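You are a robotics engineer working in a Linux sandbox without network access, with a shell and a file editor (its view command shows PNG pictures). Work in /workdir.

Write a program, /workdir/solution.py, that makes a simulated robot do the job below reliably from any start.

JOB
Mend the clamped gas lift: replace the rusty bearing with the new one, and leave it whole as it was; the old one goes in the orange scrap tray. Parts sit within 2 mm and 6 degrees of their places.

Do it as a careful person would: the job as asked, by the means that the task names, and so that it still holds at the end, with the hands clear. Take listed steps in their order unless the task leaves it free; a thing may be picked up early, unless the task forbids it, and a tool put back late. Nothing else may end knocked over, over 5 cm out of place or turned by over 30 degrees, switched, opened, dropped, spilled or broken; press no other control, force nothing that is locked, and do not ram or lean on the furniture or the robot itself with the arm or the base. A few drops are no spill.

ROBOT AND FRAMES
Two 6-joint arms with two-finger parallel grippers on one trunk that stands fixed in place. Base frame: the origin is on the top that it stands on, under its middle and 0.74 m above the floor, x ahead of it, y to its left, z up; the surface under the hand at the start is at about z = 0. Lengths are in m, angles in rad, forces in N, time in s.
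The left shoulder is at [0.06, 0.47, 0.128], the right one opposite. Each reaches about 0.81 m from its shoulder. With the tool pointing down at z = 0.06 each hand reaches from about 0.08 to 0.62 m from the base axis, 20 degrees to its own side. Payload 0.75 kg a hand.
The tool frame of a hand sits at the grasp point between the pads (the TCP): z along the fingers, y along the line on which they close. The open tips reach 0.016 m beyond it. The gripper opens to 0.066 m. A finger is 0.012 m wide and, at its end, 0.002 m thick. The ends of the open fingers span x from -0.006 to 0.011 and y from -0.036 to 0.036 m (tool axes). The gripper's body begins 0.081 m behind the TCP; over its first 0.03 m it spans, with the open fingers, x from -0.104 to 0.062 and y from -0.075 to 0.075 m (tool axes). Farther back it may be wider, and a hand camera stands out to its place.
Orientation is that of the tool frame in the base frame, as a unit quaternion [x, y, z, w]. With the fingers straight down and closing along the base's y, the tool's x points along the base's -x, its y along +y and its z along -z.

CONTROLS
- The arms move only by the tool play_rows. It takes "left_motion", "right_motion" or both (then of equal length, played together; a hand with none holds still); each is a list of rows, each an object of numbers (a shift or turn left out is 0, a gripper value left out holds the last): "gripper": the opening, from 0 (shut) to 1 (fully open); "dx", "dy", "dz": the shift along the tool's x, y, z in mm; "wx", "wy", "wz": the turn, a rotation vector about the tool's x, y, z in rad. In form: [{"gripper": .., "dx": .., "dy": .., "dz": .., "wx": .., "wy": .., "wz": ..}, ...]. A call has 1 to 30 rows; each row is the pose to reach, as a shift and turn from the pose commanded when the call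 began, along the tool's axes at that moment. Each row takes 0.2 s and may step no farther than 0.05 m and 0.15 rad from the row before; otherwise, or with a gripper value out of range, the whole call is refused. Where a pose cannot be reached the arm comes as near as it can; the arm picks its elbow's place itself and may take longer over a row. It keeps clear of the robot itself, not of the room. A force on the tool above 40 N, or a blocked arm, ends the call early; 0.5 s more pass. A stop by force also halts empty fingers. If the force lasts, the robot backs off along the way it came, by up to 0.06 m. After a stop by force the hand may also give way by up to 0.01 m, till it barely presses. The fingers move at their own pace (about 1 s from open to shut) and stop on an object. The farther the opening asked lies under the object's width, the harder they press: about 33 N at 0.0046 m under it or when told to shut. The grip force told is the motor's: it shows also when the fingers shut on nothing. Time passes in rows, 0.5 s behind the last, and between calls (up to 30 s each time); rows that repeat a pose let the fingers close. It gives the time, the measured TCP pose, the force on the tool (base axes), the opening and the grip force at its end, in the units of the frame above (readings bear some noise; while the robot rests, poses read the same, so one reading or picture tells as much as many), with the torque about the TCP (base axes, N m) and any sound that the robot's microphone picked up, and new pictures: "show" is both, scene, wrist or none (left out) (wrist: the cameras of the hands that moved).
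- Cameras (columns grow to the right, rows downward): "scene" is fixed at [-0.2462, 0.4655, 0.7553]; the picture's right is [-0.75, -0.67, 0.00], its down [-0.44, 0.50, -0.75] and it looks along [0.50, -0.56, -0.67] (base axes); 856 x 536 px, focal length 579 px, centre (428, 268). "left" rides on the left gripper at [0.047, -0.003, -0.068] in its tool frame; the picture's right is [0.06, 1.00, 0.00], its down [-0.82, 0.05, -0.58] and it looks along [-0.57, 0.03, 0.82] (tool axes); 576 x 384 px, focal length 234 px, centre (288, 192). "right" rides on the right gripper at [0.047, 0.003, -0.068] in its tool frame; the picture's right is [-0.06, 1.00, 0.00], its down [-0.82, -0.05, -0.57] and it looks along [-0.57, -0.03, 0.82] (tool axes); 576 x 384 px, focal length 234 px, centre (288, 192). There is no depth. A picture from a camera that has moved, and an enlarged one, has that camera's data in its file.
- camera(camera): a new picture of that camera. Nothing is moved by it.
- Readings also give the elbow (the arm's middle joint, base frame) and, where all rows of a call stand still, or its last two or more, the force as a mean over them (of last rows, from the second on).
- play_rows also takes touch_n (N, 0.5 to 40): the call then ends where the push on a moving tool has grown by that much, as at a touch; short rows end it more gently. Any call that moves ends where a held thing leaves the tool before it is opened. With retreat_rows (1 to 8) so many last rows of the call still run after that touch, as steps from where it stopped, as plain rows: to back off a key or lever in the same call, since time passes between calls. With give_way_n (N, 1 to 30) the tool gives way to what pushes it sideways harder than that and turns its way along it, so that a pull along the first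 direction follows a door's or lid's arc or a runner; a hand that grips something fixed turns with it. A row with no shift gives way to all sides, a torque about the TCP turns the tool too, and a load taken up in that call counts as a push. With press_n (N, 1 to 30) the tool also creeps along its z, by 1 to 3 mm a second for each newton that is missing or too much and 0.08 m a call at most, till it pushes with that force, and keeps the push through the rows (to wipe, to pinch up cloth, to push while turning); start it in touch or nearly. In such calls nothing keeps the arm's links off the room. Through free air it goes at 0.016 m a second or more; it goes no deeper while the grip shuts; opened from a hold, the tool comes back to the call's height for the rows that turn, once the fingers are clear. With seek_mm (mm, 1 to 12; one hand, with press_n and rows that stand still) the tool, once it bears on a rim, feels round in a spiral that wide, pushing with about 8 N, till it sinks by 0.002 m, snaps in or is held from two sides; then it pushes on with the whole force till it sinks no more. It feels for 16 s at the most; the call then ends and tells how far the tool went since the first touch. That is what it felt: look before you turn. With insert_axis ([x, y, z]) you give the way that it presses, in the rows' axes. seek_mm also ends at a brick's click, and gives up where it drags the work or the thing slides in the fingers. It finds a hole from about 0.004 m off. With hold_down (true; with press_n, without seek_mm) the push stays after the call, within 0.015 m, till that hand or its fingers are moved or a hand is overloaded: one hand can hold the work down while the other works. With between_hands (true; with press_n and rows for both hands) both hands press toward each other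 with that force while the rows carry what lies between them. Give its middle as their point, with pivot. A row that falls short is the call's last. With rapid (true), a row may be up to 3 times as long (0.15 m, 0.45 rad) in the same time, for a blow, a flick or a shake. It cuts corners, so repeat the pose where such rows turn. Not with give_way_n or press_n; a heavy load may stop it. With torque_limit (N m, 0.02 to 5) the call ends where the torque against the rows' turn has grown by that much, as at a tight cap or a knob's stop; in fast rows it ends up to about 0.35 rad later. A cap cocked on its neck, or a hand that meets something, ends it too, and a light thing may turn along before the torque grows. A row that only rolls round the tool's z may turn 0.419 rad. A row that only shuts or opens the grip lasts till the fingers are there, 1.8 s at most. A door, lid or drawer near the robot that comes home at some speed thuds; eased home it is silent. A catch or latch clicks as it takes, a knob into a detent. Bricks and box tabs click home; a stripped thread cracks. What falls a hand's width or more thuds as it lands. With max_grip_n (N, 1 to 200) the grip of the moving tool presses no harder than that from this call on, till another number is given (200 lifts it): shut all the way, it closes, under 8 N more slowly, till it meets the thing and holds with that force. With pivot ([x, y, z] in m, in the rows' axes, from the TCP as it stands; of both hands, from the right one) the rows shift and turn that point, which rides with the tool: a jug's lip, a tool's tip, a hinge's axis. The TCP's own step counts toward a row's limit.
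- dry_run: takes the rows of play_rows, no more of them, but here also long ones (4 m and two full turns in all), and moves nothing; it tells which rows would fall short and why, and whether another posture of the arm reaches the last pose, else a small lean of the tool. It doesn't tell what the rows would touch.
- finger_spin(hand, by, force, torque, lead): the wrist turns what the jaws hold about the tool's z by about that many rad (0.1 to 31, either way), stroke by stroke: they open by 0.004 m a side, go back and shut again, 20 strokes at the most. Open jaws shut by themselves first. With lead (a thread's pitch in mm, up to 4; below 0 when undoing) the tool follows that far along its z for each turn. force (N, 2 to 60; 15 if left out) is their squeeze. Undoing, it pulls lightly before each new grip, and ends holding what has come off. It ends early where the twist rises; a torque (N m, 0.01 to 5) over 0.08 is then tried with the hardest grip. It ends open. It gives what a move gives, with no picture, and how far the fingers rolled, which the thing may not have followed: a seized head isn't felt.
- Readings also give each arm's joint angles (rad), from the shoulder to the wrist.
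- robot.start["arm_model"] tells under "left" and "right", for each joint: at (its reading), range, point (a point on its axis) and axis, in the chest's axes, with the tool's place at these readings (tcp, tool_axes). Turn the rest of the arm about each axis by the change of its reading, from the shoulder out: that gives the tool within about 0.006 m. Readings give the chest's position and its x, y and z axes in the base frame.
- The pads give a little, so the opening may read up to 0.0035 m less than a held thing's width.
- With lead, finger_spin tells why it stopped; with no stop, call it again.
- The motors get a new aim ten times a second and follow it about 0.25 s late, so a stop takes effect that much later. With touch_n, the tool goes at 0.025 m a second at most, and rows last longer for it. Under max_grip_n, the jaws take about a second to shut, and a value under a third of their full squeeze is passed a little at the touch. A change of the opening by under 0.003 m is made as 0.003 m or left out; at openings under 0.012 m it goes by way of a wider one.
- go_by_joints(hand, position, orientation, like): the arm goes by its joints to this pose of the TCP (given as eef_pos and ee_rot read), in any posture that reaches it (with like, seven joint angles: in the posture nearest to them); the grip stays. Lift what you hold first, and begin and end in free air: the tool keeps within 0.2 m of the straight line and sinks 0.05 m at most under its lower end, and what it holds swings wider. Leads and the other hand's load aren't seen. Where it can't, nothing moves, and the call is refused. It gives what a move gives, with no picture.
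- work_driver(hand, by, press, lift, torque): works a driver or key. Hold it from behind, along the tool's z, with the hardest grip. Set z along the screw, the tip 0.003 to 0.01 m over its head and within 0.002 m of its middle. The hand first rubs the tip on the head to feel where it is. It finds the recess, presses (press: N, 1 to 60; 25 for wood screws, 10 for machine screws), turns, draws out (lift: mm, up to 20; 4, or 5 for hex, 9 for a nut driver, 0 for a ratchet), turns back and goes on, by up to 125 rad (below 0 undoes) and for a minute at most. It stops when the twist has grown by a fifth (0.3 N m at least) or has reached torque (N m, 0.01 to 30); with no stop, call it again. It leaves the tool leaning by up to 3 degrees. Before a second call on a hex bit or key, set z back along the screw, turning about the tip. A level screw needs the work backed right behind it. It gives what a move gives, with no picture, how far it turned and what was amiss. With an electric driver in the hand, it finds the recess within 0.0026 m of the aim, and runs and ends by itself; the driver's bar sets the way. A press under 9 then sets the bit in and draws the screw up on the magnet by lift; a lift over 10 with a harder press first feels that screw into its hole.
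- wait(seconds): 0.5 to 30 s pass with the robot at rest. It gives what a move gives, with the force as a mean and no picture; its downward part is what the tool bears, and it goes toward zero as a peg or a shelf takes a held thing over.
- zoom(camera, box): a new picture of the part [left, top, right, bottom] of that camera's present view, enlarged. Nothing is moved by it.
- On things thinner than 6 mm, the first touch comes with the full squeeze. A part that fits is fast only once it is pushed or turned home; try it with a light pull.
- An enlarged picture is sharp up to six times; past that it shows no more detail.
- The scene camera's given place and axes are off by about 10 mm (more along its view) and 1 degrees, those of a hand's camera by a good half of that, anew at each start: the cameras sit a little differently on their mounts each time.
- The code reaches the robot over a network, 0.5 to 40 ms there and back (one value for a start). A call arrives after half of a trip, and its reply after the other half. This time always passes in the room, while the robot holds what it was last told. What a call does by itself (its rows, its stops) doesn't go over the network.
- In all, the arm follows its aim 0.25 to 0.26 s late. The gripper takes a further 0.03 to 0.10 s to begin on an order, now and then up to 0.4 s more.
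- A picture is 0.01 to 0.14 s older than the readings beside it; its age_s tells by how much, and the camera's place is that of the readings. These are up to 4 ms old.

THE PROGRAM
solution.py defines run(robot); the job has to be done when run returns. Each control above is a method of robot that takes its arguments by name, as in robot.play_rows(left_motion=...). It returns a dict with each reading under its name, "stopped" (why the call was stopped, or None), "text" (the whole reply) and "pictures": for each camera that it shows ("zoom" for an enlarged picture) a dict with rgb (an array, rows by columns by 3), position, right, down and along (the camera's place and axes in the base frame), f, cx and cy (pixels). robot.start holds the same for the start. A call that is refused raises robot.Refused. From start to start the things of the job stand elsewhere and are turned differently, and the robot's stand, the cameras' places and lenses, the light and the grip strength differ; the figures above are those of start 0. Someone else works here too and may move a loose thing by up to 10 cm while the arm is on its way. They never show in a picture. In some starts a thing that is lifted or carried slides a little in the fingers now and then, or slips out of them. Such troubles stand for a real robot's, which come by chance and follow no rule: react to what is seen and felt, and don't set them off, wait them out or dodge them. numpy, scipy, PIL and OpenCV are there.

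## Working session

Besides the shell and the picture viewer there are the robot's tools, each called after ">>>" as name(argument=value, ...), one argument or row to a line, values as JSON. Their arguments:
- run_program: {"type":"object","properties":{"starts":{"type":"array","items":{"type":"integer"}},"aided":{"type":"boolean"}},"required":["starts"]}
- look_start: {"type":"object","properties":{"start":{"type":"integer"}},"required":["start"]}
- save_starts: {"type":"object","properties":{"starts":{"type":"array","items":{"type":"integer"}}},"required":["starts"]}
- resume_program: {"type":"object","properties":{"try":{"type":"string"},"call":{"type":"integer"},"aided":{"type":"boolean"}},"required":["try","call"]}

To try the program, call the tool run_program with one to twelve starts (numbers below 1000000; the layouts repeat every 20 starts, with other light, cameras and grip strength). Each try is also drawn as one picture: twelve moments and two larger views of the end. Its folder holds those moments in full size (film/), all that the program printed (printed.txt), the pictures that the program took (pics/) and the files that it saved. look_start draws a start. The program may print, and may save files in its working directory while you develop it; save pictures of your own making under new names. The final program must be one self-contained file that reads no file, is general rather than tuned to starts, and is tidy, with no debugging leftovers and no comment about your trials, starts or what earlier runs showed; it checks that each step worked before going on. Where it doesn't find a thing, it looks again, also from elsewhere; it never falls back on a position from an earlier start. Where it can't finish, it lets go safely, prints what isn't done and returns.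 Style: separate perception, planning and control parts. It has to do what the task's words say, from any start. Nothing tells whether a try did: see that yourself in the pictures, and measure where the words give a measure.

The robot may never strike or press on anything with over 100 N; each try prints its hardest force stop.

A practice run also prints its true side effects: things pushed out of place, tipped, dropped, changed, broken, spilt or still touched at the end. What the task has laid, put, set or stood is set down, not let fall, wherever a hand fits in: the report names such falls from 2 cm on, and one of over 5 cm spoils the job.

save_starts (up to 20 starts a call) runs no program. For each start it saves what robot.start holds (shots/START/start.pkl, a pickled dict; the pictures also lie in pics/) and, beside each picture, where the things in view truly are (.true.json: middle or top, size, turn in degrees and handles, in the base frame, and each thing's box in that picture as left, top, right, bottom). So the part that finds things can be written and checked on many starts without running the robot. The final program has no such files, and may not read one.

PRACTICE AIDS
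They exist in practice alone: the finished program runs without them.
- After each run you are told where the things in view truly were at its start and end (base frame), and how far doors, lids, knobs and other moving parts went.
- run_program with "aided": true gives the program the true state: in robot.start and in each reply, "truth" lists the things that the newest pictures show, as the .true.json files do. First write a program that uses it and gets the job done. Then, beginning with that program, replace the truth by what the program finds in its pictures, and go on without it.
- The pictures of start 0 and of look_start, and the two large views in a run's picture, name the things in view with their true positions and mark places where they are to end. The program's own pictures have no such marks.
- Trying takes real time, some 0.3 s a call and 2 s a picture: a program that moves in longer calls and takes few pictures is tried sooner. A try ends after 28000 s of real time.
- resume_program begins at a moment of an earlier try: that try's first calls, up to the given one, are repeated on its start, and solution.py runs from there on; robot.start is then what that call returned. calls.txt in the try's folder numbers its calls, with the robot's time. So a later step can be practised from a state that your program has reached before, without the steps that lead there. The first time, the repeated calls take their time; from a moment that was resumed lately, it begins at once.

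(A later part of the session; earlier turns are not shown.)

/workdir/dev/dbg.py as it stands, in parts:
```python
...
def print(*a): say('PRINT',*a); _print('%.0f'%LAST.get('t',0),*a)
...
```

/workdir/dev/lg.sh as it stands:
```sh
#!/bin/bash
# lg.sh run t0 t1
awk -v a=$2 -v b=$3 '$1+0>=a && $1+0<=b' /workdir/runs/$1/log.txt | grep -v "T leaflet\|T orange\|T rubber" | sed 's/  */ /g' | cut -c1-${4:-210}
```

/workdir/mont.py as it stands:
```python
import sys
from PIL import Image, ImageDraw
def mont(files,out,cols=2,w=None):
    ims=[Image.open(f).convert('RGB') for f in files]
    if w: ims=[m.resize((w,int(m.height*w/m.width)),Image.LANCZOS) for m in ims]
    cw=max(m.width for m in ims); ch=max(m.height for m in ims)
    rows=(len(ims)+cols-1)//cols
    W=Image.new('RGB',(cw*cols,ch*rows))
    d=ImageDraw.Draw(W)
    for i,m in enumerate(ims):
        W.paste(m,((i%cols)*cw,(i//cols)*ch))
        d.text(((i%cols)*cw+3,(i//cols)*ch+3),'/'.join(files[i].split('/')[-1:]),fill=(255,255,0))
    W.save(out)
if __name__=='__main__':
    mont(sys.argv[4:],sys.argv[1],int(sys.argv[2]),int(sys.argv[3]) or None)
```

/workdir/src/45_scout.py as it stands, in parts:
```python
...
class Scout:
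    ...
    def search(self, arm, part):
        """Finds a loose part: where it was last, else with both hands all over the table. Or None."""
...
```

>>> run_program(
  starts=[461,462,463,464,465,466,467,468,469,470,471,472],
  aided=true,
)

```text
start 461: the program ran to its end; ended at 841 s after 553 calls; force stops 0; side effects: none; picture: runs/052_start461/film.png
truly, at the start (base frame, m): new bearing middle [0.284, -0.262, 0.01], turned -87.0 degrees; outer tube middle [0.3, -0.1, 0.133], turned -90.0 degrees; brass washer middle [0.3, -0.1, 0.196], turned -90.0 degrees; retaining cap middle [0.3, -0.1, 0.207], turned -90.0 degrees; orange scrap tray top [0.225, 0.099, 0.004], turned -59.0 degrees; leaflet middle [0.552, -0.043, 0.133], turned -72.0 degrees
truly, at the end (base frame, m): outer tube middle [0.3, -0.1, 0.133], turned -103.0 degrees; brass washer middle [0.3, -0.1, 0.196], turned -98.0 degrees; retaining cap middle [0.3, -0.1, 0.207], turned -104.0 degrees; rusty bearing middle [0.228, 0.093, 0.008], turned -85.0 degrees; orange scrap tray top [0.227, 0.096, 0.004], turned -59.0 degrees
491 Trying to put on the thrust washer: the fingers missed it
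841 The lift is mended, and the rusty bearing lies in the tray.
841 END cpu 33

start 462: the program ran to its end; ended at 897 s after 611 calls; force stops 0; side effects: none; picture: runs/052_start462/film.png
truly, at the start (base frame, m): new bearing middle [0.205, -0.21, 0.022], turned -90.0 degrees; outer tube middle [0.25, -0.05, 0.133], turned -90.0 degrees; brass washer middle [0.25, -0.05, 0.196], turned -90.0 degrees; retaining cap middle [0.25, -0.05, 0.207], turned -90.0 degrees; orange scrap tray top [0.203, 0.181, 0.004], turned -62.0 degrees; leaflet middle [0.477, -0.002, 0.133], turned -98.0 degrees
truly, at the end (base frame, m): outer tube middle [0.25, -0.051, 0.133], turned -96.0 degrees; brass washer middle [0.25, -0.05, 0.196], turned -92.0 degrees; retaining cap middle [0.25, -0.05, 0.207], turned -97.0 degrees; rusty bearing middle [0.204, 0.168, 0.008], turned -54.0 degrees; orange scrap tray top [0.206, 0.177, 0.004], turned -62.0 degrees; orange scrap tray middle [0.206, 0.177, 0.014], turned -62.0 degrees
255 Trying to take off the cushion ring: the washer clings to it
285 Trying to take off the cushion ring: the washer clings to it
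313 Trying to take off the cushion ring: the washer clings to it
343 Trying to take off the cushion ring: the washer clings to it
897 The lift is mended, and the rusty bearing lies in the tray.
897 END cpu 32

start 463: the program ran to its end; ended at 969 s after 618 calls; force stops 0; side effects: none; picture: runs/052_start463/film.png
truly, at the start (base frame, m): new bearing middle [0.287, -0.206, 0.015], turned -99.0 degrees; outer tube middle [0.3, 0.0, 0.133], turned -90.0 degrees; brass washer middle [0.3, 0.0, 0.196], turned -90.0 degrees; retaining cap middle [0.3, 0.0, 0.207], turned -90.0 degrees; orange scrap tray top [0.316, 0.17, 0.004], turned -65.0 degrees; leaflet middle [0.562, -0.053, 0.133], turned -91.0 degrees
truly, at the end (base frame, m): outer tube middle [0.3, 0.001, 0.133], turned -94.0 degrees; brass washer middle [0.3, 0.0, 0.196], turned -94.0 degrees; retaining cap middle [0.3, 0.0, 0.207], turned -95.0 degrees; rusty bearing middle [0.322, 0.166, 0.008], turned -69.0 degrees; orange scrap tray top [0.317, 0.168, 0.004], turned -65.0 degrees; orange scrap tray middle [0.317, 0.168, 0.014], turned -65.0 degrees
283 Trying to take off the cushion ring: the washer clings to it
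498 Trying to put on the new bearing: the fingers missed it
969 The lift is mended, and the rusty bearing lies in the tray.
969 END cpu 50

start 464: the program ran to its end; ended at 825 s after 543 calls; force stops 0; side effects: none; picture: runs/052_start464/film.png
truly, at the start (base frame, m): new bearing middle [0.255, -0.21, 0.022], turned -90.0 degrees; outer tube middle [0.3, -0.05, 0.133], turned -90.0 degrees; brass washer middle [0.3, -0.05, 0.196], turned -90.0 degrees; retaining cap middle [0.3, -0.05, 0.207], turned -90.0 degrees; orange scrap tray top [0.184, 0.046, 0.004], turned -64.0 degrees
truly, at the end (base frame, m): outer tube middle [0.3, -0.05, 0.133], turned -93.0 degrees; brass washer middle [0.3, -0.05, 0.196], turned -75.0 degrees; retaining cap middle [0.3, -0.05, 0.207], turned -98.0 degrees; rusty bearing middle [0.183, 0.041, 0.008], turned -94.0 degrees; orange scrap tray top [0.185, 0.044, 0.004], turned -64.0 degrees
825 The lift is mended, and the rusty bearing lies in the tray.
825 END cpu 30

start 465: the program ran to its end; ended at 780 s after 511 calls; force stops 0; side effects: none; picture: runs/052_start465/film.png
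truly, at the start (base frame, m): new bearing middle [0.29, -0.227, 0.01], turned -79.0 degrees; outer tube middle [0.3, -0.05, 0.133], turned -90.0 degrees; brass washer middle [0.3, -0.05, 0.196], turned -90.0 degrees; retaining cap middle [0.3, -0.05, 0.207], turned -90.0 degrees; orange scrap tray top [0.198, 0.138, 0.004], turned -59.0 degrees; leaflet middle [0.522, -0.037, 0.133], turned -73.0 degrees
truly, at the end (base frame, m): outer tube middle [0.3, -0.049, 0.133], turned -97.0 degrees; brass washer middle [0.3, -0.05, 0.196], turned -90.0 degrees; retaining cap middle [0.3, -0.05, 0.207], turned -101.0 degrees; rusty bearing middle [0.2, 0.135, 0.008], turned -85.0 degrees; orange scrap tray top [0.2, 0.135, 0.004], turned -59.0 degrees
780 The lift is mended, and the rusty bearing lies in the tray.
780 END cpu 31

start 466: the program ran to its end; ended at 871 s after 547 calls; force stops 0; side effects: none; picture: runs/052_start466/film.png
truly, at the start (base frame, m): new bearing middle [0.283, -0.155, 0.01], turned -91.0 degrees; outer tube middle [0.3, 0.0, 0.133], turned -90.0 degrees; brass washer middle [0.3, 0.0, 0.196], turned -90.0 degrees; retaining cap middle [0.3, 0.0, 0.207], turned -90.0 degrees; orange scrap tray top [0.285, 0.257, 0.004], turned -117.0 degrees; orange scrap tray middle [0.285, 0.257, 0.014], turned -117.0 degrees; leaflet middle [0.55, 0.12, 0.133], turned -102.0 degrees
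truly, at the end (base frame, m): outer tube middle [0.3, 0.0, 0.133], turned -97.0 degrees; brass washer middle [0.3, 0.0, 0.196], turned -92.0 degrees; retaining cap middle [0.3, 0.0, 0.207], turned -97.0 degrees; rusty bearing middle [0.283, 0.251, 0.008], turned -71.0 degrees; orange scrap tray top [0.285, 0.252, 0.004], turned -117.0 degrees; orange scrap tray middle [0.285, 0.252, 0.014], turned -117.0 degrees; leaflet middle [0.55, 0.12, 0.133], turned -102.0 degrees
264 Trying to take off the cushion ring: it has slipped out of the fingers
453 Trying to put on the new bearing: it isn't where it should be
871 The lift is mended, and the rusty bearing lies in the tray.
871 END cpu 32

start 467: the program ran to its end; ended at 835 s after 543 calls; force stops 0; side effects: none; picture: runs/052_start467/film.png
truly, at the start (base frame, m): new bearing middle [0.229, -0.306, 0.01], turned -103.0 degrees; outer tube middle [0.25, -0.1, 0.133], turned -90.0 degrees; brass washer middle [0.25, -0.1, 0.196], turned -90.0 degrees; retaining cap middle [0.25, -0.1, 0.207], turned -90.0 degrees; orange scrap tray top [0.203, 0.033, 0.004], turned -97.0 degrees
truly, at the end (base frame, m): outer tube middle [0.25, -0.1, 0.133], turned -97.0 degrees; brass washer middle [0.25, -0.1, 0.196], turned -89.0 degrees; retaining cap middle [0.25, -0.1, 0.207], turned -97.0 degrees; rusty bearing middle [0.204, 0.028, 0.008], turned -92.0 degrees; orange scrap tray top [0.204, 0.031, 0.004], turned -97.0 degrees
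261 Trying to take off the cushion ring: the washer clings to it
834 The lift is mended, and the rusty bearing lies in the tray.
834 END cpu 33

start 468: the program ran to its end; ended at 825 s after 553 calls; force stops 0; side effects: none; picture: runs/052_start468/film.png
truly, at the start (base frame, m): new bearing middle [0.228, -0.312, 0.01], turned -87.0 degrees; outer tube middle [0.25, -0.1, 0.133], turned -90.0 degrees; brass washer middle [0.25, -0.1, 0.196], turned -90.0 degrees; retaining cap middle [0.25, -0.1, 0.207], turned -90.0 degrees; orange scrap tray top [0.279, 0.156, 0.004], turned -102.0 degrees; leaflet middle [0.5, -0.134, 0.133], turned -81.0 degrees
truly, at the end (base frame, m): outer tube middle [0.251, -0.1, 0.133], turned -96.0 degrees; brass washer middle [0.25, -0.1, 0.196], turned -77.0 degrees; retaining cap middle [0.25, -0.1, 0.207], turned -97.0 degrees; rusty bearing middle [0.279, 0.149, 0.008], turned -80.0 degrees; orange scrap tray top [0.281, 0.154, 0.004], turned -102.0 degrees; leaflet middle [0.5, -0.134, 0.133], turned -81.0 degrees; orange scrap tray middle [0.281, 0.154, 0.014], turned -102.0 degrees
825 The lift is mended, and the rusty bearing lies in the tray.
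825 END cpu 30

start 469: the program ran to its end; ended at 788 s after 535 calls; force stops 0; side effects: none; picture: runs/052_start469/film.png
truly, at the start (base frame, m): new bearing middle [0.207, -0.285, 0.01], turned -85.0 degrees; outer tube middle [0.25, -0.1, 0.133], turned -90.0 degrees; brass washer middle [0.25, -0.1, 0.196], turned -90.0 degrees; retaining cap middle [0.25, -0.1, 0.207], turned -90.0 degrees; orange scrap tray top [0.202, 0.073, 0.004], turned -118.0 degrees; leaflet middle [0.427, -0.147, 0.133], turned -88.0 degrees
truly, at the end (base frame, m): outer tube middle [0.251, -0.1, 0.133], turned -98.0 degrees; brass washer middle [0.25, -0.1, 0.196], turned -92.0 degrees; retaining cap middle [0.25, -0.1, 0.207], turned -172.0 degrees; rusty bearing middle [0.206, 0.066, 0.008], turned -89.0 degrees; orange scrap tray top [0.203, 0.07, 0.004], turned -118.0 degrees; leaflet middle [0.427, -0.147, 0.133], turned -88.0 degrees
703 Trying to put on the retaining cap: it isn't where it should be
788 The lift is mended, and the rusty bearing lies in the tray.
788 END cpu 30

start 470: the program ran to its end; ended at 792 s after 535 calls; force stops 0; side effects: none; picture: runs/052_start470/film.png
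truly, at the start (base frame, m): new bearing middle [0.273, -0.175, 0.01], turned -72.0 degrees; outer tube middle [0.3, 0.0, 0.133], turned -90.0 degrees; brass washer middle [0.3, 0.0, 0.196], turned -90.0 degrees; retaining cap middle [0.3, 0.0, 0.207], turned -90.0 degrees; orange scrap tray top [0.271, 0.154, 0.004], turned -123.0 degrees
truly, at the end (base frame, m): outer tube middle [0.301, 0.0, 0.133], turned -95.0 degrees; brass washer middle [0.3, 0.0, 0.196], turned -89.0 degrees; retaining cap middle [0.3, 0.0, 0.207], turned -97.0 degrees; rusty bearing middle [0.275, 0.152, 0.008], turned -78.0 degrees; orange scrap tray top [0.273, 0.152, 0.004], turned -123.0 degrees; orange scrap tray middle [0.273, 0.152, 0.014], turned -123.0 degrees
252 Trying to take off the cushion ring: it has slipped out of the fingers
792 The lift is mended, and the rusty bearing lies in the tray.
792 END cpu 31

start 471: the program ran to its end; ended at 788 s after 512 calls; force stops 0; side effects: none; picture: runs/052_start471/film.png
truly, at the start (base frame, m): new bearing middle [0.284, -0.3, 0.01], turned -84.0 degrees; outer tube middle [0.3, -0.1, 0.133], turned -90.0 degrees; brass washer middle [0.3, -0.1, 0.196], turned -90.0 degrees; retaining cap middle [0.3, -0.1, 0.207], turned -90.0 degrees; orange scrap tray top [0.158, 0.138, 0.004], turned -105.0 degrees; leaflet middle [0.546, -0.022, 0.133], turned -90.0 degrees
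truly, at the end (base frame, m): outer tube middle [0.3, -0.1, 0.133], turned -88.0 degrees; brass washer middle [0.3, -0.1, 0.196], turned -82.0 degrees; retaining cap middle [0.3, -0.1, 0.207], turned -95.0 degrees; rusty bearing middle [0.158, 0.134, 0.008], turned -96.0 degrees; orange scrap tray top [0.159, 0.136, 0.004], turned -104.0 degrees
788 The lift is mended, and the rusty bearing lies in the tray.
788 END cpu 31

start 472: the program ran to its end; ended at 815 s after 529 calls; force stops 0; side effects: none; picture: runs/052_start472/film.png
truly, at the start (base frame, m): new bearing middle [0.256, -0.184, 0.01], turned -95.0 degrees; outer tube middle [0.3, 0.0, 0.133], turned -90.0 degrees; brass washer middle [0.3, 0.0, 0.196], turned -90.0 degrees; retaining cap middle [0.3, 0.0, 0.207], turned -90.0 degrees; orange scrap tray top [0.215, 0.164, 0.004], turned -57.0 degrees; leaflet middle [0.482, -0.006, 0.133], turned -81.0 degrees
truly, at the end (base frame, m): outer tube middle [0.3, 0.0, 0.133], turned -99.0 degrees; brass washer middle [0.3, 0.0, 0.196], turned -77.0 degrees; retaining cap middle [0.3, 0.0, 0.207], turned -101.0 degrees; rusty bearing middle [0.219, 0.159, 0.008], turned -83.0 degrees; orange scrap tray top [0.217, 0.161, 0.004], turned -57.0 degrees; orange scrap tray middle [0.217, 0.161, 0.014], turned -57.0 degrees
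523 Trying to put on the thrust washer: it has slipped out of the fingers
815 The lift is mended, and the rusty bearing lies in the tray.
815 END cpu 34
```

```bash
cd /workdir && dev/lg.sh 052_start462 225 375 250 | grep "sink\|grip\|washer_under\|PRINT\|T thrust\|settle.*" | grep -v "settle [0-9] \[\[[-0-9. ]*\] .*xx" | awk '/settle/{s=$0;next} /grip [0-9]/{print s} {print}' | cut -c1-250 | head -60
```

```text
 242.0 #164 sink True [[-0.2 0.7 1.1 F-2] [0.1 0.8 1.0 F-3] [0.6 -0.4 0.3 F-1] [-0.7 -0.1 -2.2 F2] [-0.1 0.6 1.0 F-2]] off [ 0.1 -0.6 -1. ] at [248.5 -52.6 184. ] F [-2.3, -1.7, -2.1]
 245.2 #166 T thrust washer [0.25, -0.05, 0.181] tilt 1
 243.1 #165 settle 1 [[-0.1 0.6 -1.0] [-0.5 0.5 0.5 F-2]] bias [-0. 0.4 0.2]
 245.2 #166 grip 24.3 4.6 at [248.2 -52. 183.1]
 247.1 #167 T thrust washer [0.25, -0.05, 0.196] tilt 2
 247.1 #168 check_grip right -> [ 3.1 -0.1 -1.6]
 247.1 #169 T thrust washer [0.25, -0.05, 0.171] tilt 2
 247.1 #169 shows_washer_under -> True
 249.2 #170 T thrust washer [0.25, -0.05, 0.188] tilt 4
 251.1 #171 T thrust washer [0.25, -0.05, 0.183] tilt 5
 252.6 #172 T thrust washer [0.25, -0.05, 0.171] tilt 2
 252.6 #172 T thrust washer [0.25, -0.05, 0.181] tilt 2
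 252.6 #172 sink True [[-0.4 -0.6 0.7 F3] [-0.1 -0.6 -1.0 F-1] [0.4 -0.6 -0.5 F0]] off [-0.4 0.6 0.5] at [248. -51.4 183.6] F [1.4, 1.1, 0.5]
 254.9 #174 PRINT Trying to take off the cushion ring: the washer clings to it
 269.6 #187 sink True [[-0.0 -0.1 2.5 F0] [0.1 0.6 1.9 F1] [-0.3 0.6 1.3 F-1] [-1.1 0.0 -0.1 F-1] [-0.1 -0.2 -0.5 F-0]] off [0.1 0.2 0.5] at [248.5 -51.8 185.2] F [0.1, 0.5, -0.5]
 275.2 #191 T thrust washer [0.25, -0.05, 0.182] tilt 1
 273.1 #190 settle 3 [[-0.1 -0.2 -2.5] [0.2 0.7 1.3 F-3] [0.5 1.0 1.3 F-2] [0.4 0.6 0.4 F-3]] bias [-0.2 0.5 0.3]
 275.2 #191 grip 22.8 4.7 at [248. -52.9 182.3]
 277.3 #192 T thrust washer [0.25, -0.05, 0.198] tilt 2
 277.3 #193 T thrust washer [0.25, -0.05, 0.171] tilt 2
 277.3 #193 check_grip right -> [ 5.1 -0.1 -3. ]
 277.3 #194 shows_washer_under -> True
 279.4 #195 T thrust washer [0.25, -0.05, 0.194] tilt 2
 281.7 #196 T thrust washer [0.25, -0.05, 0.184] tilt 4
 283.0 #197 T thrust washer [0.25, -0.05, 0.171] tilt 2
 283.0 #197 sink True [[-0.2 0.4 -2.8 F2] [0.4 -0.1 -0.2 F-3] [0.1 -0.1 -1.3 F-0]] off [-0.1 0.1 1.3] at [248.3 -51.9 183.9] F [-1.4, -2.3, -0.3]
 284.1 #198 T thrust washer [0.25, -0.05, 0.181] tilt 2
 285.2 #199 PRINT Trying to take off the cushion ring: the washer clings to it
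 300.4 #212 sink True [[-0.1 -0.3 1.1 F-2] [-0.1 0.2 0.3 F1] [0.5 0.2 -0.1 F-3] [-0.1 -0.1 0.8 F-0] [-0.4 -0.2 -0.4 F2]] off [0.4 0.2 0.4] at [248.5 -51.8 185.3] F [2.3, 3.6, 2.2]
 301.5 #213 settle 1 [[-0.4 -0.2 -2.4] [0.3 -0.4 -0.1 F-1]] bias [-0.1 -0.2 -0. ]
 303.6 #214 grip 22.8 4.2 at [248.3 -51.8 183.4]
 305.5 #215 T thrust washer [0.25, -0.05, 0.198] tilt 1
 305.5 #216 T thrust washer [0.25, -0.05, 0.171] tilt 2
 305.5 #216 check_grip right -> [ 3.9 0. -2.7]
 305.5 #217 shows_washer_under -> True
 307.6 #218 T thrust washer [0.25, -0.05, 0.189] tilt 1
 309.3 #219 T thrust washer [0.25, -0.05, 0.183] tilt 1
 310.6 #220 T thrust washer [0.25, -0.05, 0.171] tilt 1
 310.6 #220 T thrust washer [0.25, -0.05, 0.181] tilt 1
 310.6 #220 sink True [[-0.2 0.4 1.7 F-2] [0.3 0.5 1.2 F-2] [-0.4 -0.1 -0.2 F-1]] off [0.4 0.1 0.2] at [248.4 -51.9 183.1] F [-1.6, -1.6, -1.4]
 312.8 #222 PRINT Trying to take off the cushion ring: the washer clings to it
 327.9 #235 sink True [[0.2 0.1 1.1 F-0] [-1.0 -0.6 -0.4 F2] [-0.3 0.7 -0.1 F-1] [0.2 0.6 1.3 F-1] [0.4 -0.2 0.5 F-2]] off [-0.4 0.2 -0.5] at [248.2 -51.2 184.4] F [0.0, -1.6, -1.6]
 331.3 #238 settle 3 [[0.4 -0.2 -1.5] [-0.3 -1.1 -1.3 F2] [0.5 1.0 1.7 F-1] [-0.1 0.1 -0.0 F1]] bias [-0.3 0.2 -0.1]
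 333.4 #239 grip 22.8 4.1 at [248.5 -50.4 183.2]
 335.4 #240 T thrust washer [0.25, -0.05, 0.198] tilt 2
 335.4 #241 T thrust washer [0.25, -0.05, 0.171] tilt 1
 335.4 #241 check_grip right -> [ 2.8 -0.1 -3.3]
 335.4 #242 shows_washer_under -> True
 337.4 #243 T thrust washer [0.25, -0.05, 0.191] tilt 8
 339.6 #244 T thrust washer [0.25, -0.05, 0.181] tilt 1
 340.9 #245 T thrust washer [0.25, -0.05, 0.171] tilt 0
 340.9 #245 T thrust washer [0.25, -0.05, 0.181] tilt 0
 340.9 #245 sink True [[0.3 -0.6 -1.0 F-0] [0.3 0.2 1.0 F-3] [0.2 -0.9 -0.2 F-1]] off [-0.2 0.9 0.2] at [248.4 -50.4 183.1] F [-0.7, -1.2, -0.8]
 342.0 #246 T thrust washer [0.25, -0.05, 0.171] tilt 1
 342.0 #246 T thrust washer [0.25, -0.05, 0.181] tilt 1
 343.1 #247 PRINT Trying to take off the cushion ring: the washer clings to it
 358.1 #260 sink True [[-0.8 -0.7 -0.1 F1] [-0.2 0.9 0.9 F-3] [0.2 0.5 0.9 F-2] [0.2 -0.5 0.3 F1] [1.2 0.7 1.5 F-4]] off [-1.2 -0.7 -1.5] at [247.2 -52.3 183.2] F [-1.9, -4.5, -4.1]
 360.3 #262 settle 2 [[1.2 0.7 -0.5] [-1.2 0.2 -0.6 F-1] [-0.3 -0.2 0.8 F1]] bias [-0.3 0.4 0.4]
 362.4 #263 grip 22.8 5.6 at [248.5 -51.4 181.9]
 364.5 #265 check_grip right -> [ 3.7 -0.1 -3.7]
```

```bash
cd /workdir && for f in runs/0{3,4,5}*/log.txt; do n=$(grep -c "PRINT.*ring: the washer clings" $f); m=$(grep -c "PRINT.*tray: the washer clings" $f); t=$(grep -c "shows_washer_under" $f); [ $t -gt 0 ] && echo "$n $m"; done | sort | uniq -c; grep -l "PRINT.*clings" runs/*/log.txt | tr '\n' ' ' | sed 's/runs.//g; s/.log.txt//g; s/start//g'; grep -h "clings" runs/039*/printed.txt | sort | uniq -c; cat runs/052_start462/calls.txt | sed -n 160,175p | cut -c1-150
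```

```text
     71 0 0
     11 1 0
      1 2 0
      1 3 0
      1 4 0
034_17 035_67 035_72 038_107 038_111 049_423 049_432 049_435 050_436 050_443 051_447 052_462 052_463 052_467       2 Trying to take off the cushion ring: the washer clings to it
160 236.1 s play_rows
161 237.4 s play_rows
162 238.8 s play_rows
163 240.3 s play_rows
164 242.0 s play_rows
165 243.1 s play_rows
166 245.2 s play_rows
167 247.1 s play_rows
168 247.2 s zoom
169 247.3 s zoom
170 249.2 s play_rows
171 251.1 s play_rows
172 252.6 s play_rows
173 253.8 s play_rows
174 254.9 s play_rows
175 255.8 s play_rows
```

```bash
cd /workdir && python3 - <<'E'
import glob,re,numpy as np
rows=[]
for f in sorted(glob.glob('runs/0[345]*/log.txt')):
    L=open(f).read().split('\n'); g=None; part=None
    for l in L:
        m=re.search(r'TAKE_OFF \w+ (\w+)',l)
        if m: part=m[1]
        m=re.search(r' grip (\S+) (\S+) at',l)
        if m: g=(float(m[1]),float(m[2]))
        m=re.search(r'check_grip \w+ -> \[(.*)\]',l)
        if m: c=np.array(m[1].split(),float)
        m=re.search(r'shows_washer_under +-> (\w+)',l)
        if m and part=='cushion': rows.append((m[1]=='True',c[0]*.5-c[2]*.866,c[0]*.866+c[2]*.5,*g))
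r=np.array(rows,float); np.set_printoptions(precision=2,suppress=True)
for j,n in enumerate(('height','ahead','width','force'),1):
    q=np.percentile(r[:,j],[0,25,50,75,100]); print(n,q,[round(r[(r[:,j]>=a)&(r[:,j]<=b),0].mean(),2) for a,b in zip(q,q[1:])])
print(len(r))
E
dev/lg.sh 052_start461 470 493 240 | grep -v "pic " | tail -14;  dev/lg.sh 052_start463 478 499 240 | grep -v "pic " | tail -14
```

```text
height [1.56 3.6  4.06 4.57 5.64] [np.float64(0.22), np.float64(0.15), np.float64(0.19), np.float64(0.19)]
ahead [-0.31  1.11  1.52  2.05  3.29] [np.float64(0.19), np.float64(0.11), np.float64(0.15), np.float64(0.3)]
width [22.4 22.7 23.9 24.4 24.7] [np.float64(0.14), np.float64(0.18), np.float64(0.18), np.float64(0.24)]
force [3.3  4.65 5.8  6.5  7.3 ] [np.float64(0.3), np.float64(0.24), np.float64(0.11), np.float64(0.09)]
107
 480.6 #315 sink True [[-0.6 0.1 -0.5 F1] [1.1 0.8 0.9 F-2] [-1.5 -0.6 -0.4 F1] [1.1 0.7 1.2 F-2] [0.5 0.3 1.7 F-1] [-0.7 -0.4 -0.6 F0] [-0.9 1.0 -3.5 F9]] off [ 0.9 -1. 3.5] at [ 382.3 -417. 1.1] F [-7.0, -2.8, 9.4]
 486.4 #320 settle 5 [[-0.9 1.0 8.5] [-1.4 -0.2 -0.2 F0] [-0.8 0.2 0.2 F-1] [1.1 0.3 1.6 F-3] [1.1 -0.4 1.6 F-2] [0.1 -0.1 0.3 F-3]] bias [-1.4 -0.4 0.9]
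 488.1 #321 grip 0.0 25.9 at [ 381.2 -415.9 9.3]
 490.7 #323 PRINT Trying to put on the thrust washer: the fingers missed it
 490.7 #323 RECOVER thrust washer
 490.7 #323 MOUNT thrust washer
 490.7 #323 seated thrust washer -> False
 490.7 #323 FETCH right thrust washer
 490.7 #323 SEARCH right thrust washer
 490.7 #323 LOOK_OVER right thrust washer [ 372.9 -407. 19.8]
 490.9 #319 sink True [[1.5 1.5 1.1 F-1] [-0.6 -3.2 -1.2 F0] [1.1 1.4 -0.3 F-1] [-0.7 -2.0 -1.2 F-1] [0.4 -0.7 -0.1 F-1] [0.0 -0.7 -0.3 F-0]] off [-0. 0.7 0.3] at [ 274.7 -189. 16.3] F [0.0, -2.3, -0.4]
 493.1 #321 settle 2 [[0.0 -0.7 -2.3] [0.9 -0.1 -0.6 F0] [0.2 -0.6 -0.3 F1]] bias [-0.3 -1.5 0.2]
 495.1 #322 T new bearing [0.286, -0.216, 0.016] tilt 30
 495.1 #322 grip 0.0 22.1 at [ 274.6 -187.8 15. ]
 496.4 #323 T new bearing [0.286, -0.218, 0.01] tilt 0
 497.5 #324 PRINT Trying to put on the new bearing: the fingers missed it
 497.5 #324 RECOVER new bearing
 497.5 #324 MOUNT new bearing
 497.5 #324 seated new bearing -> False
 497.5 #324 FETCH right new bearing
 497.5 #324 SEARCH right new bearing
 497.5 #324 LOOK_OVER right new bearing [ 281.9 -202.9 27.4]
```

>>> run_program(
  starts=[473,474,475,476,477,478,479,480,481,482,483,484],
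  aided=true,
)

```text
start 473: the program ran to its end; ended at 837 s after 534 calls; force stops 0; side effects: none; picture: runs/053_start473/film.png
truly, at the start (base frame, m): new bearing middle [0.283, -0.2, 0.01], turned -83.0 degrees; outer tube middle [0.3, 0.0, 0.133], turned -90.0 degrees; brass washer middle [0.3, 0.0, 0.196], turned -90.0 degrees; retaining cap middle [0.3, 0.0, 0.207], turned -90.0 degrees; orange scrap tray top [0.29, 0.212, 0.004], turned -113.0 degrees; orange scrap tray middle [0.29, 0.212, 0.014], turned -113.0 degrees
truly, at the end (base frame, m): outer tube middle [0.301, 0.001, 0.133], turned -90.0 degrees; brass washer middle [0.3, 0.0, 0.196], turned -78.0 degrees; retaining cap middle [0.3, 0.0, 0.207], turned -97.0 degrees; rusty bearing middle [0.29, 0.199, 0.008], turned -78.0 degrees; orange scrap tray top [0.291, 0.21, 0.004], turned -113.0 degrees; orange scrap tray middle [0.291, 0.21, 0.014], turned -113.0 degrees; leaflet middle [0.529, 0.119, 0.133], turned -87.0 degrees
837 The lift is mended, and the rusty bearing lies in the tray.
837 END cpu 38

start 474: the program ran to its end; ended at 839 s after 539 calls; force stops 0; side effects: none; picture: runs/053_start474/film.png
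truly, at the start (base frame, m): new bearing middle [0.189, -0.174, 0.01], turned -79.0 degrees; outer tube middle [0.2, 0.0, 0.133], turned -90.0 degrees; brass washer middle [0.2, 0.0, 0.196], turned -90.0 degrees; retaining cap middle [0.2, 0.0, 0.207], turned -90.0 degrees; orange scrap tray top [0.226, 0.132, 0.004], turned -103.0 degrees; leaflet middle [0.476, 0.052, 0.133], turned -96.0 degrees; orange scrap tray middle [0.226, 0.132, 0.014], turned -103.0 degrees
truly, at the end (base frame, m): outer tube middle [0.2, 0.001, 0.133], turned -91.0 degrees; brass washer middle [0.2, 0.0, 0.196], turned -92.0 degrees; retaining cap middle [0.2, 0.0, 0.207], turned -84.0 degrees; rusty bearing middle [0.226, 0.128, 0.008], turned -84.0 degrees; orange scrap tray top [0.227, 0.13, 0.004], turned -103.0 degrees; orange scrap tray middle [0.227, 0.13, 0.014], turned -103.0 degrees
425 Trying to put on the new bearing: it has slipped out of the fingers
839 The lift is mended, and the rusty bearing lies in the tray.
839 END cpu 41

start 475: the program ran to its end; ended at 805 s after 537 calls; force stops 0; side effects: none; picture: runs/053_start475/film.png
truly, at the start (base frame, m): new bearing middle [0.255, -0.26, 0.022], turned -90.0 degrees; outer tube middle [0.3, -0.1, 0.133], turned -90.0 degrees; brass washer middle [0.3, -0.1, 0.196], turned -90.0 degrees; retaining cap middle [0.3, -0.1, 0.207], turned -90.0 degrees; orange scrap tray top [0.213, 0.058, 0.004], turned -79.0 degrees; leaflet middle [0.523, -0.142, 0.133], turned -108.0 degrees
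truly, at the end (base frame, m): outer tube middle [0.3, -0.099, 0.133], turned -87.0 degrees; brass washer middle [0.3, -0.1, 0.196], turned -39.0 degrees; retaining cap middle [0.3, -0.1, 0.207], turned -88.0 degrees; rusty bearing middle [0.219, 0.053, 0.008], turned -86.0 degrees; orange scrap tray top [0.215, 0.053, 0.004], turned -79.0 degrees; leaflet middle [0.523, -0.142, 0.133], turned -108.0 degrees
129 Trying to take off the brass washer: it has slipped out of the fingers
805 The lift is mended, and the rusty bearing lies in the tray.
805 END cpu 37

start 476: the program ran to its end; ended at 885 s after 572 calls; force stops 0; side effects: none; picture: runs/053_start476/film.png
truly, at the start (base frame, m): new bearing middle [0.27, -0.227, 0.01], turned -72.0 degrees; outer tube middle [0.3, -0.05, 0.133], turned -90.0 degrees; brass washer middle [0.3, -0.05, 0.196], turned -90.0 degrees; retaining cap middle [0.3, -0.05, 0.207], turned -90.0 degrees; orange scrap tray top [0.224, 0.063, 0.004], turned -115.0 degrees
truly, at the end (base frame, m): outer tube middle [0.3, -0.049, 0.133], turned -98.0 degrees; brass washer middle [0.3, -0.05, 0.196], turned -96.0 degrees; retaining cap middle [0.3, -0.05, 0.207], turned -97.0 degrees; rusty bearing middle [0.225, 0.057, 0.008], turned -91.0 degrees; orange scrap tray top [0.225, 0.06, 0.004], turned -115.0 degrees
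248 Trying to take off the cushion ring: it has slipped out of the fingers
277 Trying to take off the cushion ring: the washer clings to it
444 Trying to put on the new bearing: it isn't where it should be
884 The lift is mended, and the rusty bearing lies in the tray.
884 END cpu 42

start 477: the program ran to its end; ended at 952 s after 613 calls; force stops 0; side effects: none; picture: runs/053_start477/film.png
truly, at the start (base frame, m): new bearing middle [0.283, -0.203, 0.01], turned -98.0 degrees; outer tube middle [0.3, 0.0, 0.133], turned -90.0 degrees; brass washer middle [0.3, 0.0, 0.196], turned -90.0 degrees; retaining cap middle [0.3, 0.0, 0.207], turned -90.0 degrees; orange scrap tray top [0.164, 0.195, 0.004], turned -86.0 degrees; leaflet middle [0.451, 0.111, 0.133], turned -92.0 degrees
truly, at the end (base frame, m): outer tube middle [0.3, 0.0, 0.133], turned -96.0 degrees; brass washer middle [0.3, 0.0, 0.196], turned -73.0 degrees; retaining cap middle [0.3, 0.0, 0.207], turned -97.0 degrees; rusty bearing middle [0.171, 0.191, 0.008], turned -88.0 degrees; orange scrap tray top [0.166, 0.191, 0.004], turned -86.0 degrees; leaflet middle [0.451, 0.111, 0.133], turned -92.0 degrees; orange scrap tray middle [0.166, 0.191, 0.014], turned -86.0 degrees
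774 Trying to put on the brass washer: the hand doesn't get to its place
952 The lift is mended, and the rusty bearing lies in the tray.
952 END cpu 47

start 478: the program ran to its end; ended at 859 s after 557 calls; force stops 0; side effects: none; picture: runs/053_start478/film.png
truly, at the start (base frame, m): new bearing middle [0.255, -0.181, 0.01], turned -82.0 degrees; outer tube middle [0.3, 0.0, 0.133], turned -90.0 degrees; brass washer middle [0.3, 0.0, 0.196], turned -90.0 degrees; retaining cap middle [0.3, 0.0, 0.207], turned -90.0 degrees; orange scrap tray top [0.176, 0.133, 0.004], turned -81.0 degrees; leaflet middle [0.517, 0.013, 0.133], turned -107.0 degrees
truly, at the end (base frame, m): outer tube middle [0.3, -0.001, 0.133], turned -100.0 degrees; brass washer middle [0.3, 0.0, 0.196], turned -77.0 degrees; retaining cap middle [0.3, 0.0, 0.207], turned -99.0 degrees; rusty bearing middle [0.177, 0.126, 0.008], turned -91.0 degrees; orange scrap tray top [0.177, 0.128, 0.004], turned -81.0 degrees
859 The lift is mended, and the rusty bearing lies in the tray.
859 END cpu 36

start 479: the program ran to its end; ended at 881 s after 569 calls; force stops 0; side effects: none; picture: runs/053_start479/film.png
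truly, at the start (base frame, m): new bearing middle [0.285, -0.207, 0.01], turned -99.0 degrees; outer tube middle [0.3, 0.0, 0.133], turned -90.0 degrees; brass washer middle [0.3, 0.0, 0.196], turned -90.0 degrees; retaining cap middle [0.3, 0.0, 0.207], turned -90.0 degrees; orange scrap tray top [0.302, 0.194, 0.004], turned -64.0 degrees; orange scrap tray middle [0.302, 0.194, 0.014], turned -64.0 degrees
truly, at the end (base frame, m): outer tube middle [0.3, 0.001, 0.133], turned -97.0 degrees; brass washer middle [0.3, 0.0, 0.196], turned -90.0 degrees; retaining cap middle [0.3, 0.0, 0.207], turned -98.0 degrees; rusty bearing middle [0.303, 0.192, 0.008], turned -71.0 degrees; orange scrap tray top [0.303, 0.193, 0.004], turned -64.0 degrees; orange scrap tray middle [0.303, 0.193, 0.014], turned -64.0 degrees
269 Trying to take off the cushion ring: the washer clings to it
881 The lift is mended, and the rusty bearing lies in the tray.
881 END cpu 40

start 480: the program ran to its end; ended at 809 s after 525 calls; force stops 0; side effects: none; picture: runs/053_start480/film.png
truly, at the start (base frame, m): new bearing middle [0.23, -0.131, 0.01], turned -106.0 degrees; outer tube middle [0.25, 0.05, 0.133], turned -90.0 degrees; brass washer middle [0.25, 0.05, 0.196], turned -90.0 degrees; retaining cap middle [0.25, 0.05, 0.207], turned -90.0 degrees; orange scrap tray top [0.119, 0.151, 0.004], turned -100.0 degrees; orange scrap tray middle [0.119, 0.151, 0.014], turned -100.0 degrees; leaflet middle [0.475, -0.024, 0.133], turned -74.0 degrees
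truly, at the end (base frame, m): outer tube middle [0.251, 0.05, 0.133], turned -92.0 degrees; brass washer middle [0.25, 0.05, 0.196], turned -112.0 degrees; retaining cap middle [0.25, 0.05, 0.207], turned -91.0 degrees; rusty bearing middle [0.114, 0.144, 0.008], turned -104.0 degrees; orange scrap tray top [0.119, 0.149, 0.004], turned -100.0 degrees
809 The lift is mended, and the rusty bearing lies in the tray.
809 END cpu 37

start 481: the program ran to its end; ended at 796 s after 513 calls; force stops 0; side effects: none; picture: runs/053_start481/film.png
truly, at the start (base frame, m): new bearing middle [0.284, -0.262, 0.01], turned -87.0 degrees; outer tube middle [0.3, -0.1, 0.133], turned -90.0 degrees; brass washer middle [0.3, -0.1, 0.196], turned -90.0 degrees; retaining cap middle [0.3, -0.1, 0.207], turned -90.0 degrees; orange scrap tray top [0.225, 0.099, 0.004], turned -59.0 degrees; leaflet middle [0.552, -0.043, 0.133], turned -72.0 degrees
truly, at the end (base frame, m): outer tube middle [0.3, -0.1, 0.133], turned -101.0 degrees; brass washer middle [0.3, -0.1, 0.196], turned -80.0 degrees; retaining cap middle [0.3, -0.1, 0.207], turned -100.0 degrees; rusty bearing middle [0.228, 0.094, 0.008], turned -86.0 degrees; orange scrap tray top [0.227, 0.096, 0.004], turned -59.0 degrees
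796 The lift is mended, and the rusty bearing lies in the tray.
796 END cpu 38

start 482: the program ran to its end; ended at 874 s after 582 calls; force stops 1, the hardest at 55 N; side effects: none; picture: runs/053_start482/film.png
truly, at the start (base frame, m): new bearing middle [0.205, -0.21, 0.022], turned -90.0 degrees; outer tube middle [0.25, -0.05, 0.133], turned -90.0 degrees; brass washer middle [0.25, -0.05, 0.196], turned -90.0 degrees; retaining cap middle [0.25, -0.05, 0.207], turned -90.0 degrees; orange scrap tray top [0.203, 0.181, 0.004], turned -62.0 degrees; orange scrap tray middle [0.203, 0.181, 0.014], turned -62.0 degrees
truly, at the end (base frame, m): outer tube middle [0.25, -0.049, 0.133], turned -97.0 degrees; brass washer middle [0.25, -0.05, 0.196], turned -73.0 degrees; retaining cap middle [0.25, -0.05, 0.207], turned -95.0 degrees; rusty bearing middle [0.202, 0.171, 0.008], turned -90.0 degrees; orange scrap tray top [0.204, 0.176, 0.004], turned -62.0 degrees; orange scrap tray middle [0.204, 0.176, 0.014], turned -62.0 degrees
495 Trying to put on the thrust washer: it has slipped out of the fingers
690 Trying to put on the brass washer: it has slipped out of the fingers
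720 Trying to put on the brass washer: stopped in row 6 (right hand): the force on the tool passed its limit at 55 N (the readings are from after the stop); the commanded pose is now the measured one
874 The lift is mended, and the rusty bearing lies in the tray.
874 END cpu 46

start 483: the program ran to its end; ended at 936 s after 592 calls; force stops 0; side effects: none; picture: runs/053_start483/film.png
truly, at the start (base frame, m): new bearing middle [0.287, -0.206, 0.015], turned -99.0 degrees; outer tube middle [0.3, 0.0, 0.133], turned -90.0 degrees; brass washer middle [0.3, 0.0, 0.196], turned -90.0 degrees; retaining cap middle [0.3, 0.0, 0.207], turned -90.0 degrees; orange scrap tray top [0.316, 0.17, 0.004], turned -65.0 degrees; leaflet middle [0.562, -0.053, 0.133], turned -91.0 degrees
truly, at the end (base frame, m): outer tube middle [0.3, 0.001, 0.133], turned -94.0 degrees; brass washer middle [0.3, 0.0, 0.196], turned -85.0 degrees; retaining cap middle [0.3, 0.0, 0.207], turned -96.0 degrees; rusty bearing middle [0.321, 0.164, 0.008], turned -68.0 degrees; orange scrap tray top [0.316, 0.169, 0.004], turned -65.0 degrees; orange scrap tray middle [0.316, 0.169, 0.014], turned -65.0 degrees
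936 The lift is mended, and the rusty bearing lies in the tray.
936 END cpu 63

start 484: the program ran to its end; ended at 781 s after 497 calls; force stops 0; side effects: none; picture: runs/053_start484/film.png
truly, at the start (base frame, m): new bearing middle [0.255, -0.21, 0.022], turned -90.0 degrees; outer tube middle [0.3, -0.05, 0.133], turned -90.0 degrees; brass washer middle [0.3, -0.05, 0.196], turned -90.0 degrees; retaining cap middle [0.3, -0.05, 0.207], turned -90.0 degrees; orange scrap tray top [0.184, 0.046, 0.004], turned -64.0 degrees; leaflet middle [0.571, 0.019, 0.133], turned -80.0 degrees; orange scrap tray middle [0.184, 0.046, 0.014], turned -64.0 degrees
truly, at the end (base frame, m): outer tube middle [0.3, -0.049, 0.133], turned -100.0 degrees; brass washer middle [0.3, -0.05, 0.196], turned -94.0 degrees; retaining cap middle [0.3, -0.05, 0.207], turned -98.0 degrees; rusty bearing middle [0.183, 0.041, 0.008], turned -107.0 degrees; orange scrap tray top [0.185, 0.045, 0.004], turned -64.0 degrees
781 The lift is mended, and the rusty bearing lies in the tray.
781 END cpu 37
```

```bash
cd /workdir && dev/lg.sh 053_start482 688 735 260 | grep -v "pic \|LOCATE\|locate\|spot_part" | head -40; echo; dev/lg.sh 053_start477 755 776 330 | grep -v "pic " | tail -8
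```

```text
 689.7 #461 !! play_rows {'stopped': 'stopped in row 17 (right hand): the held thing left the tool; the commanded pose is now the measured one', 'heard': 'thud'}
 689.7 #461 T brass washer [0.307, -0.286, 0.002] tilt 0
 690.4 #462 PRINT Trying to put on the brass washer: it has slipped out of the fingers
 690.4 #462 RECOVER brass washer
 692.9 #464 LOOK_ON_ROD right brass washer
 697.1 #467 find_part brass washer [248.3 -49.9 201.3] 0.008 0.009 -> None
 697.1 #467 MOUNT brass washer
 697.1 #467 seated brass washer -> False
 697.1 #467 FETCH right brass washer
 697.1 #467 SEARCH right brass washer
 697.1 #467 LOOK_OVER right brass washer [ 282.6 -264. 1.3]
 700.3 #470 find_part brass washer [ 307.2 -288.6 1.3] 0.005 0.025 -> <[ 306.2 -288. 5.3] tilt 0.0 sh 1.00>
 700.3 #470 look_over -> <[ 306.2 -288. 5.3] tilt 0.0 sh 1.00>
 700.3 #470 search -> <[ 306.2 -288. 5.3] tilt 0.0 sh 1.00>
 700.3 #470 PICK_UP right brass washer <[ 306.2 -288. 5.3] tilt 0.0 sh 1.00>
 700.3 #471 best_stance right [ 306.2 -288. 1.3] 0.033 [ -0. -0. 1000.] -> 0.052 az57/30
 700.3 #471 best_stance left [ 306.2 -288. 1.3] 0.033 [ -0. -0. 1000.] -> inf None
 707.4 #474 find_part brass washer [ 306.2 -288. 5.3] 0.030 0.020 -> <[ 303.1 -287.1 0.7] tilt 0.0 sh 1.00>
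 707.4 #474 HOVER right brass washer [ 303.1 -287.1 0.7] az57/30 0.008
 708.9 #475 settle 1 [[-3.6 -0.2 -49.4] [0.6 0.1 -0.5 F1]] bias [ 0.2 0. -0.2]
 708.9 #476 find_part brass washer [ 303.1 -287.1 0.7] 0.008 0.008 -> <[ 302.4 -286.2 2.2] tilt 0.0 sh 1.00>
 708.9 #476 hover -> <[ 302.4 -286.2 2.2] tilt 0.0 sh 1.00>
 719.8 #483 !! play_rows {'stopped': 'stopped in row 6 (right hand): the force on the tool passed its limit at 55 N (the readings are from after the stop); the commanded pose is now the measured one'}
 720.5 #484 PRINT Trying to put on the brass washer: stopped in row 6 (right hand): the force on the tool passed its limit at 55 N (the readings are from after the stop); the commanded pose is now the measured one
 720.5 #484 RECOVER brass washer
 720.5 #484 MOUNT brass washer
 720.5 #484 seated brass washer -> False
 720.5 #484 FETCH right brass washer
 720.5 #484 SEARCH right brass washer
 720.5 #484 LOOK_OVER right brass washer [ 306.2 -288. 5.3]
 723.5 #487 find_part brass washer [ 306.2 -288. 1.3] 0.005 0.025 -> <[ 305.3 -288.8 2.8] tilt 0.0 sh 1.00>
 723.5 #487 look_over -> <[ 305.3 -288.8 2.8] tilt 0.0 sh 1.00>
 723.5 #487 search -> <[ 305.3 -288.8 2.8] tilt 0.0 sh 1.00>
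 723.5 #487 PICK_UP right brass washer <[ 305.3 -288.8 2.8] tilt 0.0 sh 1.00>
 723.5 #488 best_stance right [ 305.3 -288.8 -1.2] 0.033 [ -0. 0. 1000.] -> 0.092 az72/30
 723.5 #488 best_stance left [ 305.3 -288.8 -1.2] 0.033 [ -0. 0. 1000.] -> inf None
 730.7 #491 find_part brass washer [ 305.3 -288.8 2.8] 0.030 0.020 -> <[ 302.9 -288.8 -0.3] tilt 0.0 sh 1.00>
 730.7 #491 HOVER right brass washer [ 302.9 -288.8 -0.3] az72/30 0.008
 732.3 #492 settle 1 [[-3.0 -1.3 -48.1] [-0.6 0.6 1.0 F-1]] bias [-0.2 0.2 0.4]
 732.3 #493 find_part brass washer [ 302.9 -288.8 -0.3] 0.008 0.008 -> <[ 302.1 -287.5 1.3] tilt 0.0 sh 1.00>

 767.4 #498 T brass washer [0.299, 0.001, 0.21] tilt 0
 768.5 #499 T brass washer [0.299, 0.0, 0.21] tilt 0
 771.8 #502 T brass washer [0.3, 0.001, 0.215] tilt 0
 773.1 #503 T brass washer [0.299, 0.0, 0.215] tilt 0
 774.4 #504 settle 8 [[0.7 -1.4 -4.0] [1.5 -0.9 1.3 F1] [1.0 -1.0 1.0 F2] [0.6 0.2 1.2 F-1] [0.9 0.5 1.1 F-1] [0.9 0.6 0.9 F-3] [-0.0 -0.2 -3.7 F-4] [0.3 -0.1 -3.5 F-2] [0.0 -0.8 -4.0 F-2]] bias [ 1.9 0.4 -1. ]
 774.4 #504 PRINT Trying to put on the brass washer: the hand doesn't get to its place
 774.4 #504 RECOVER brass washer
 774.4 #504 LAY_ASIDE right
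```

```bash
cd /workdir && sed -n 476,485p runs/053_start482/calls.txt | cut -c1-200; ls runs/053_start482 | grep -v "png\|json"; ls runs/053_start482/film; grep -n "#47[6-9]\|#48[0-4]" runs/053_start482/log.txt | cut -c1-250;  f=$(grep "#47[46] .*pic" runs/053_start482/log.txt | sed 's/.*pic \([0-9]*\).*/\1/'); python3 mont.py m.png 2 600 $(for n in $f; do ls runs/053_start482/${n}_*.png; done)
```

```text
476 708.9 s zoom
477 710.7 s play_rows
478 712.2 s play_rows
479 713.5 s play_rows
480 715.2 s play_rows
481 716.7 s play_rows
482 718.2 s play_rows
483 719.8 s play_rows
484 720.5 s go_by_joints
485 723.5 s play_rows
bench.pkl
calls.txt
film
log.txt
pics
printed.txt
solution.py
00_0s.png
01_38s.png
02_77s.png
03_101s.png
04_144s.png
05_204s.png
06_290s.png
07_403s.png
08_555s.png
09_652s.png
10_767s.png
11_874s.png
664: 708.9 #476      pic 97 at [ 302. -287.   16.]
665: 708.9 #476      find_part brass washer [ 303.1 -287.1    0.7] 0.008 0.008 -> <[ 302.4 -286.2    2.2] tilt 0.0 sh 1.00>
666: 708.9 #476     hover  -> <[ 302.4 -286.2    2.2] tilt 0.0 sh 1.00>
667: 719.8 #483     !! play_rows {'stopped': 'stopped in row 6 (right hand): the force on the tool passed its limit at 55 N (the readings are from after the stop); the commanded pose is now the measured one'}
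668: 720.5 #484  PRINT Trying to put on the brass washer: stopped in row 6 (right hand): the force on the tool passed its limit at 55 N (the readings are from after the stop); the commanded pose is now the measured one
669: 720.5 #484  RECOVER brass washer
670: 720.5 #484  MOUNT brass washer
671: 720.5 #484   seated brass washer -> False
672: 720.5 #484   FETCH right brass washer
673: 720.5 #484    SEARCH right brass washer
674: 720.5 #484     LOOK_OVER right brass washer [ 306.2 -288.     5.3]ls: cannot access 'runs/053_start482/96_*.png': No such file or directory
ls: cannot access 'runs/053_start482/97_*.png': No such file or directory
Traceback (most recent call last):
  File "/workdir/mont.py", line 15, in <module>
    mont(sys.argv[4:],sys.argv[1],int(sys.argv[2]),int(sys.argv[3]) or None)
    ~~~~^^^^^^^^^^^^^^^^^^^^^^^^^^^^^^^^^^^^^^^^^^^^^^^^^^^^^^^^^^^^^^^^^^^^
  File "/workdir/mont.py", line 6, in mont
    cw=max(m.width for m in ims); ch=max(m.height for m in ims)
ValueError: max() iterable argument is empty
```

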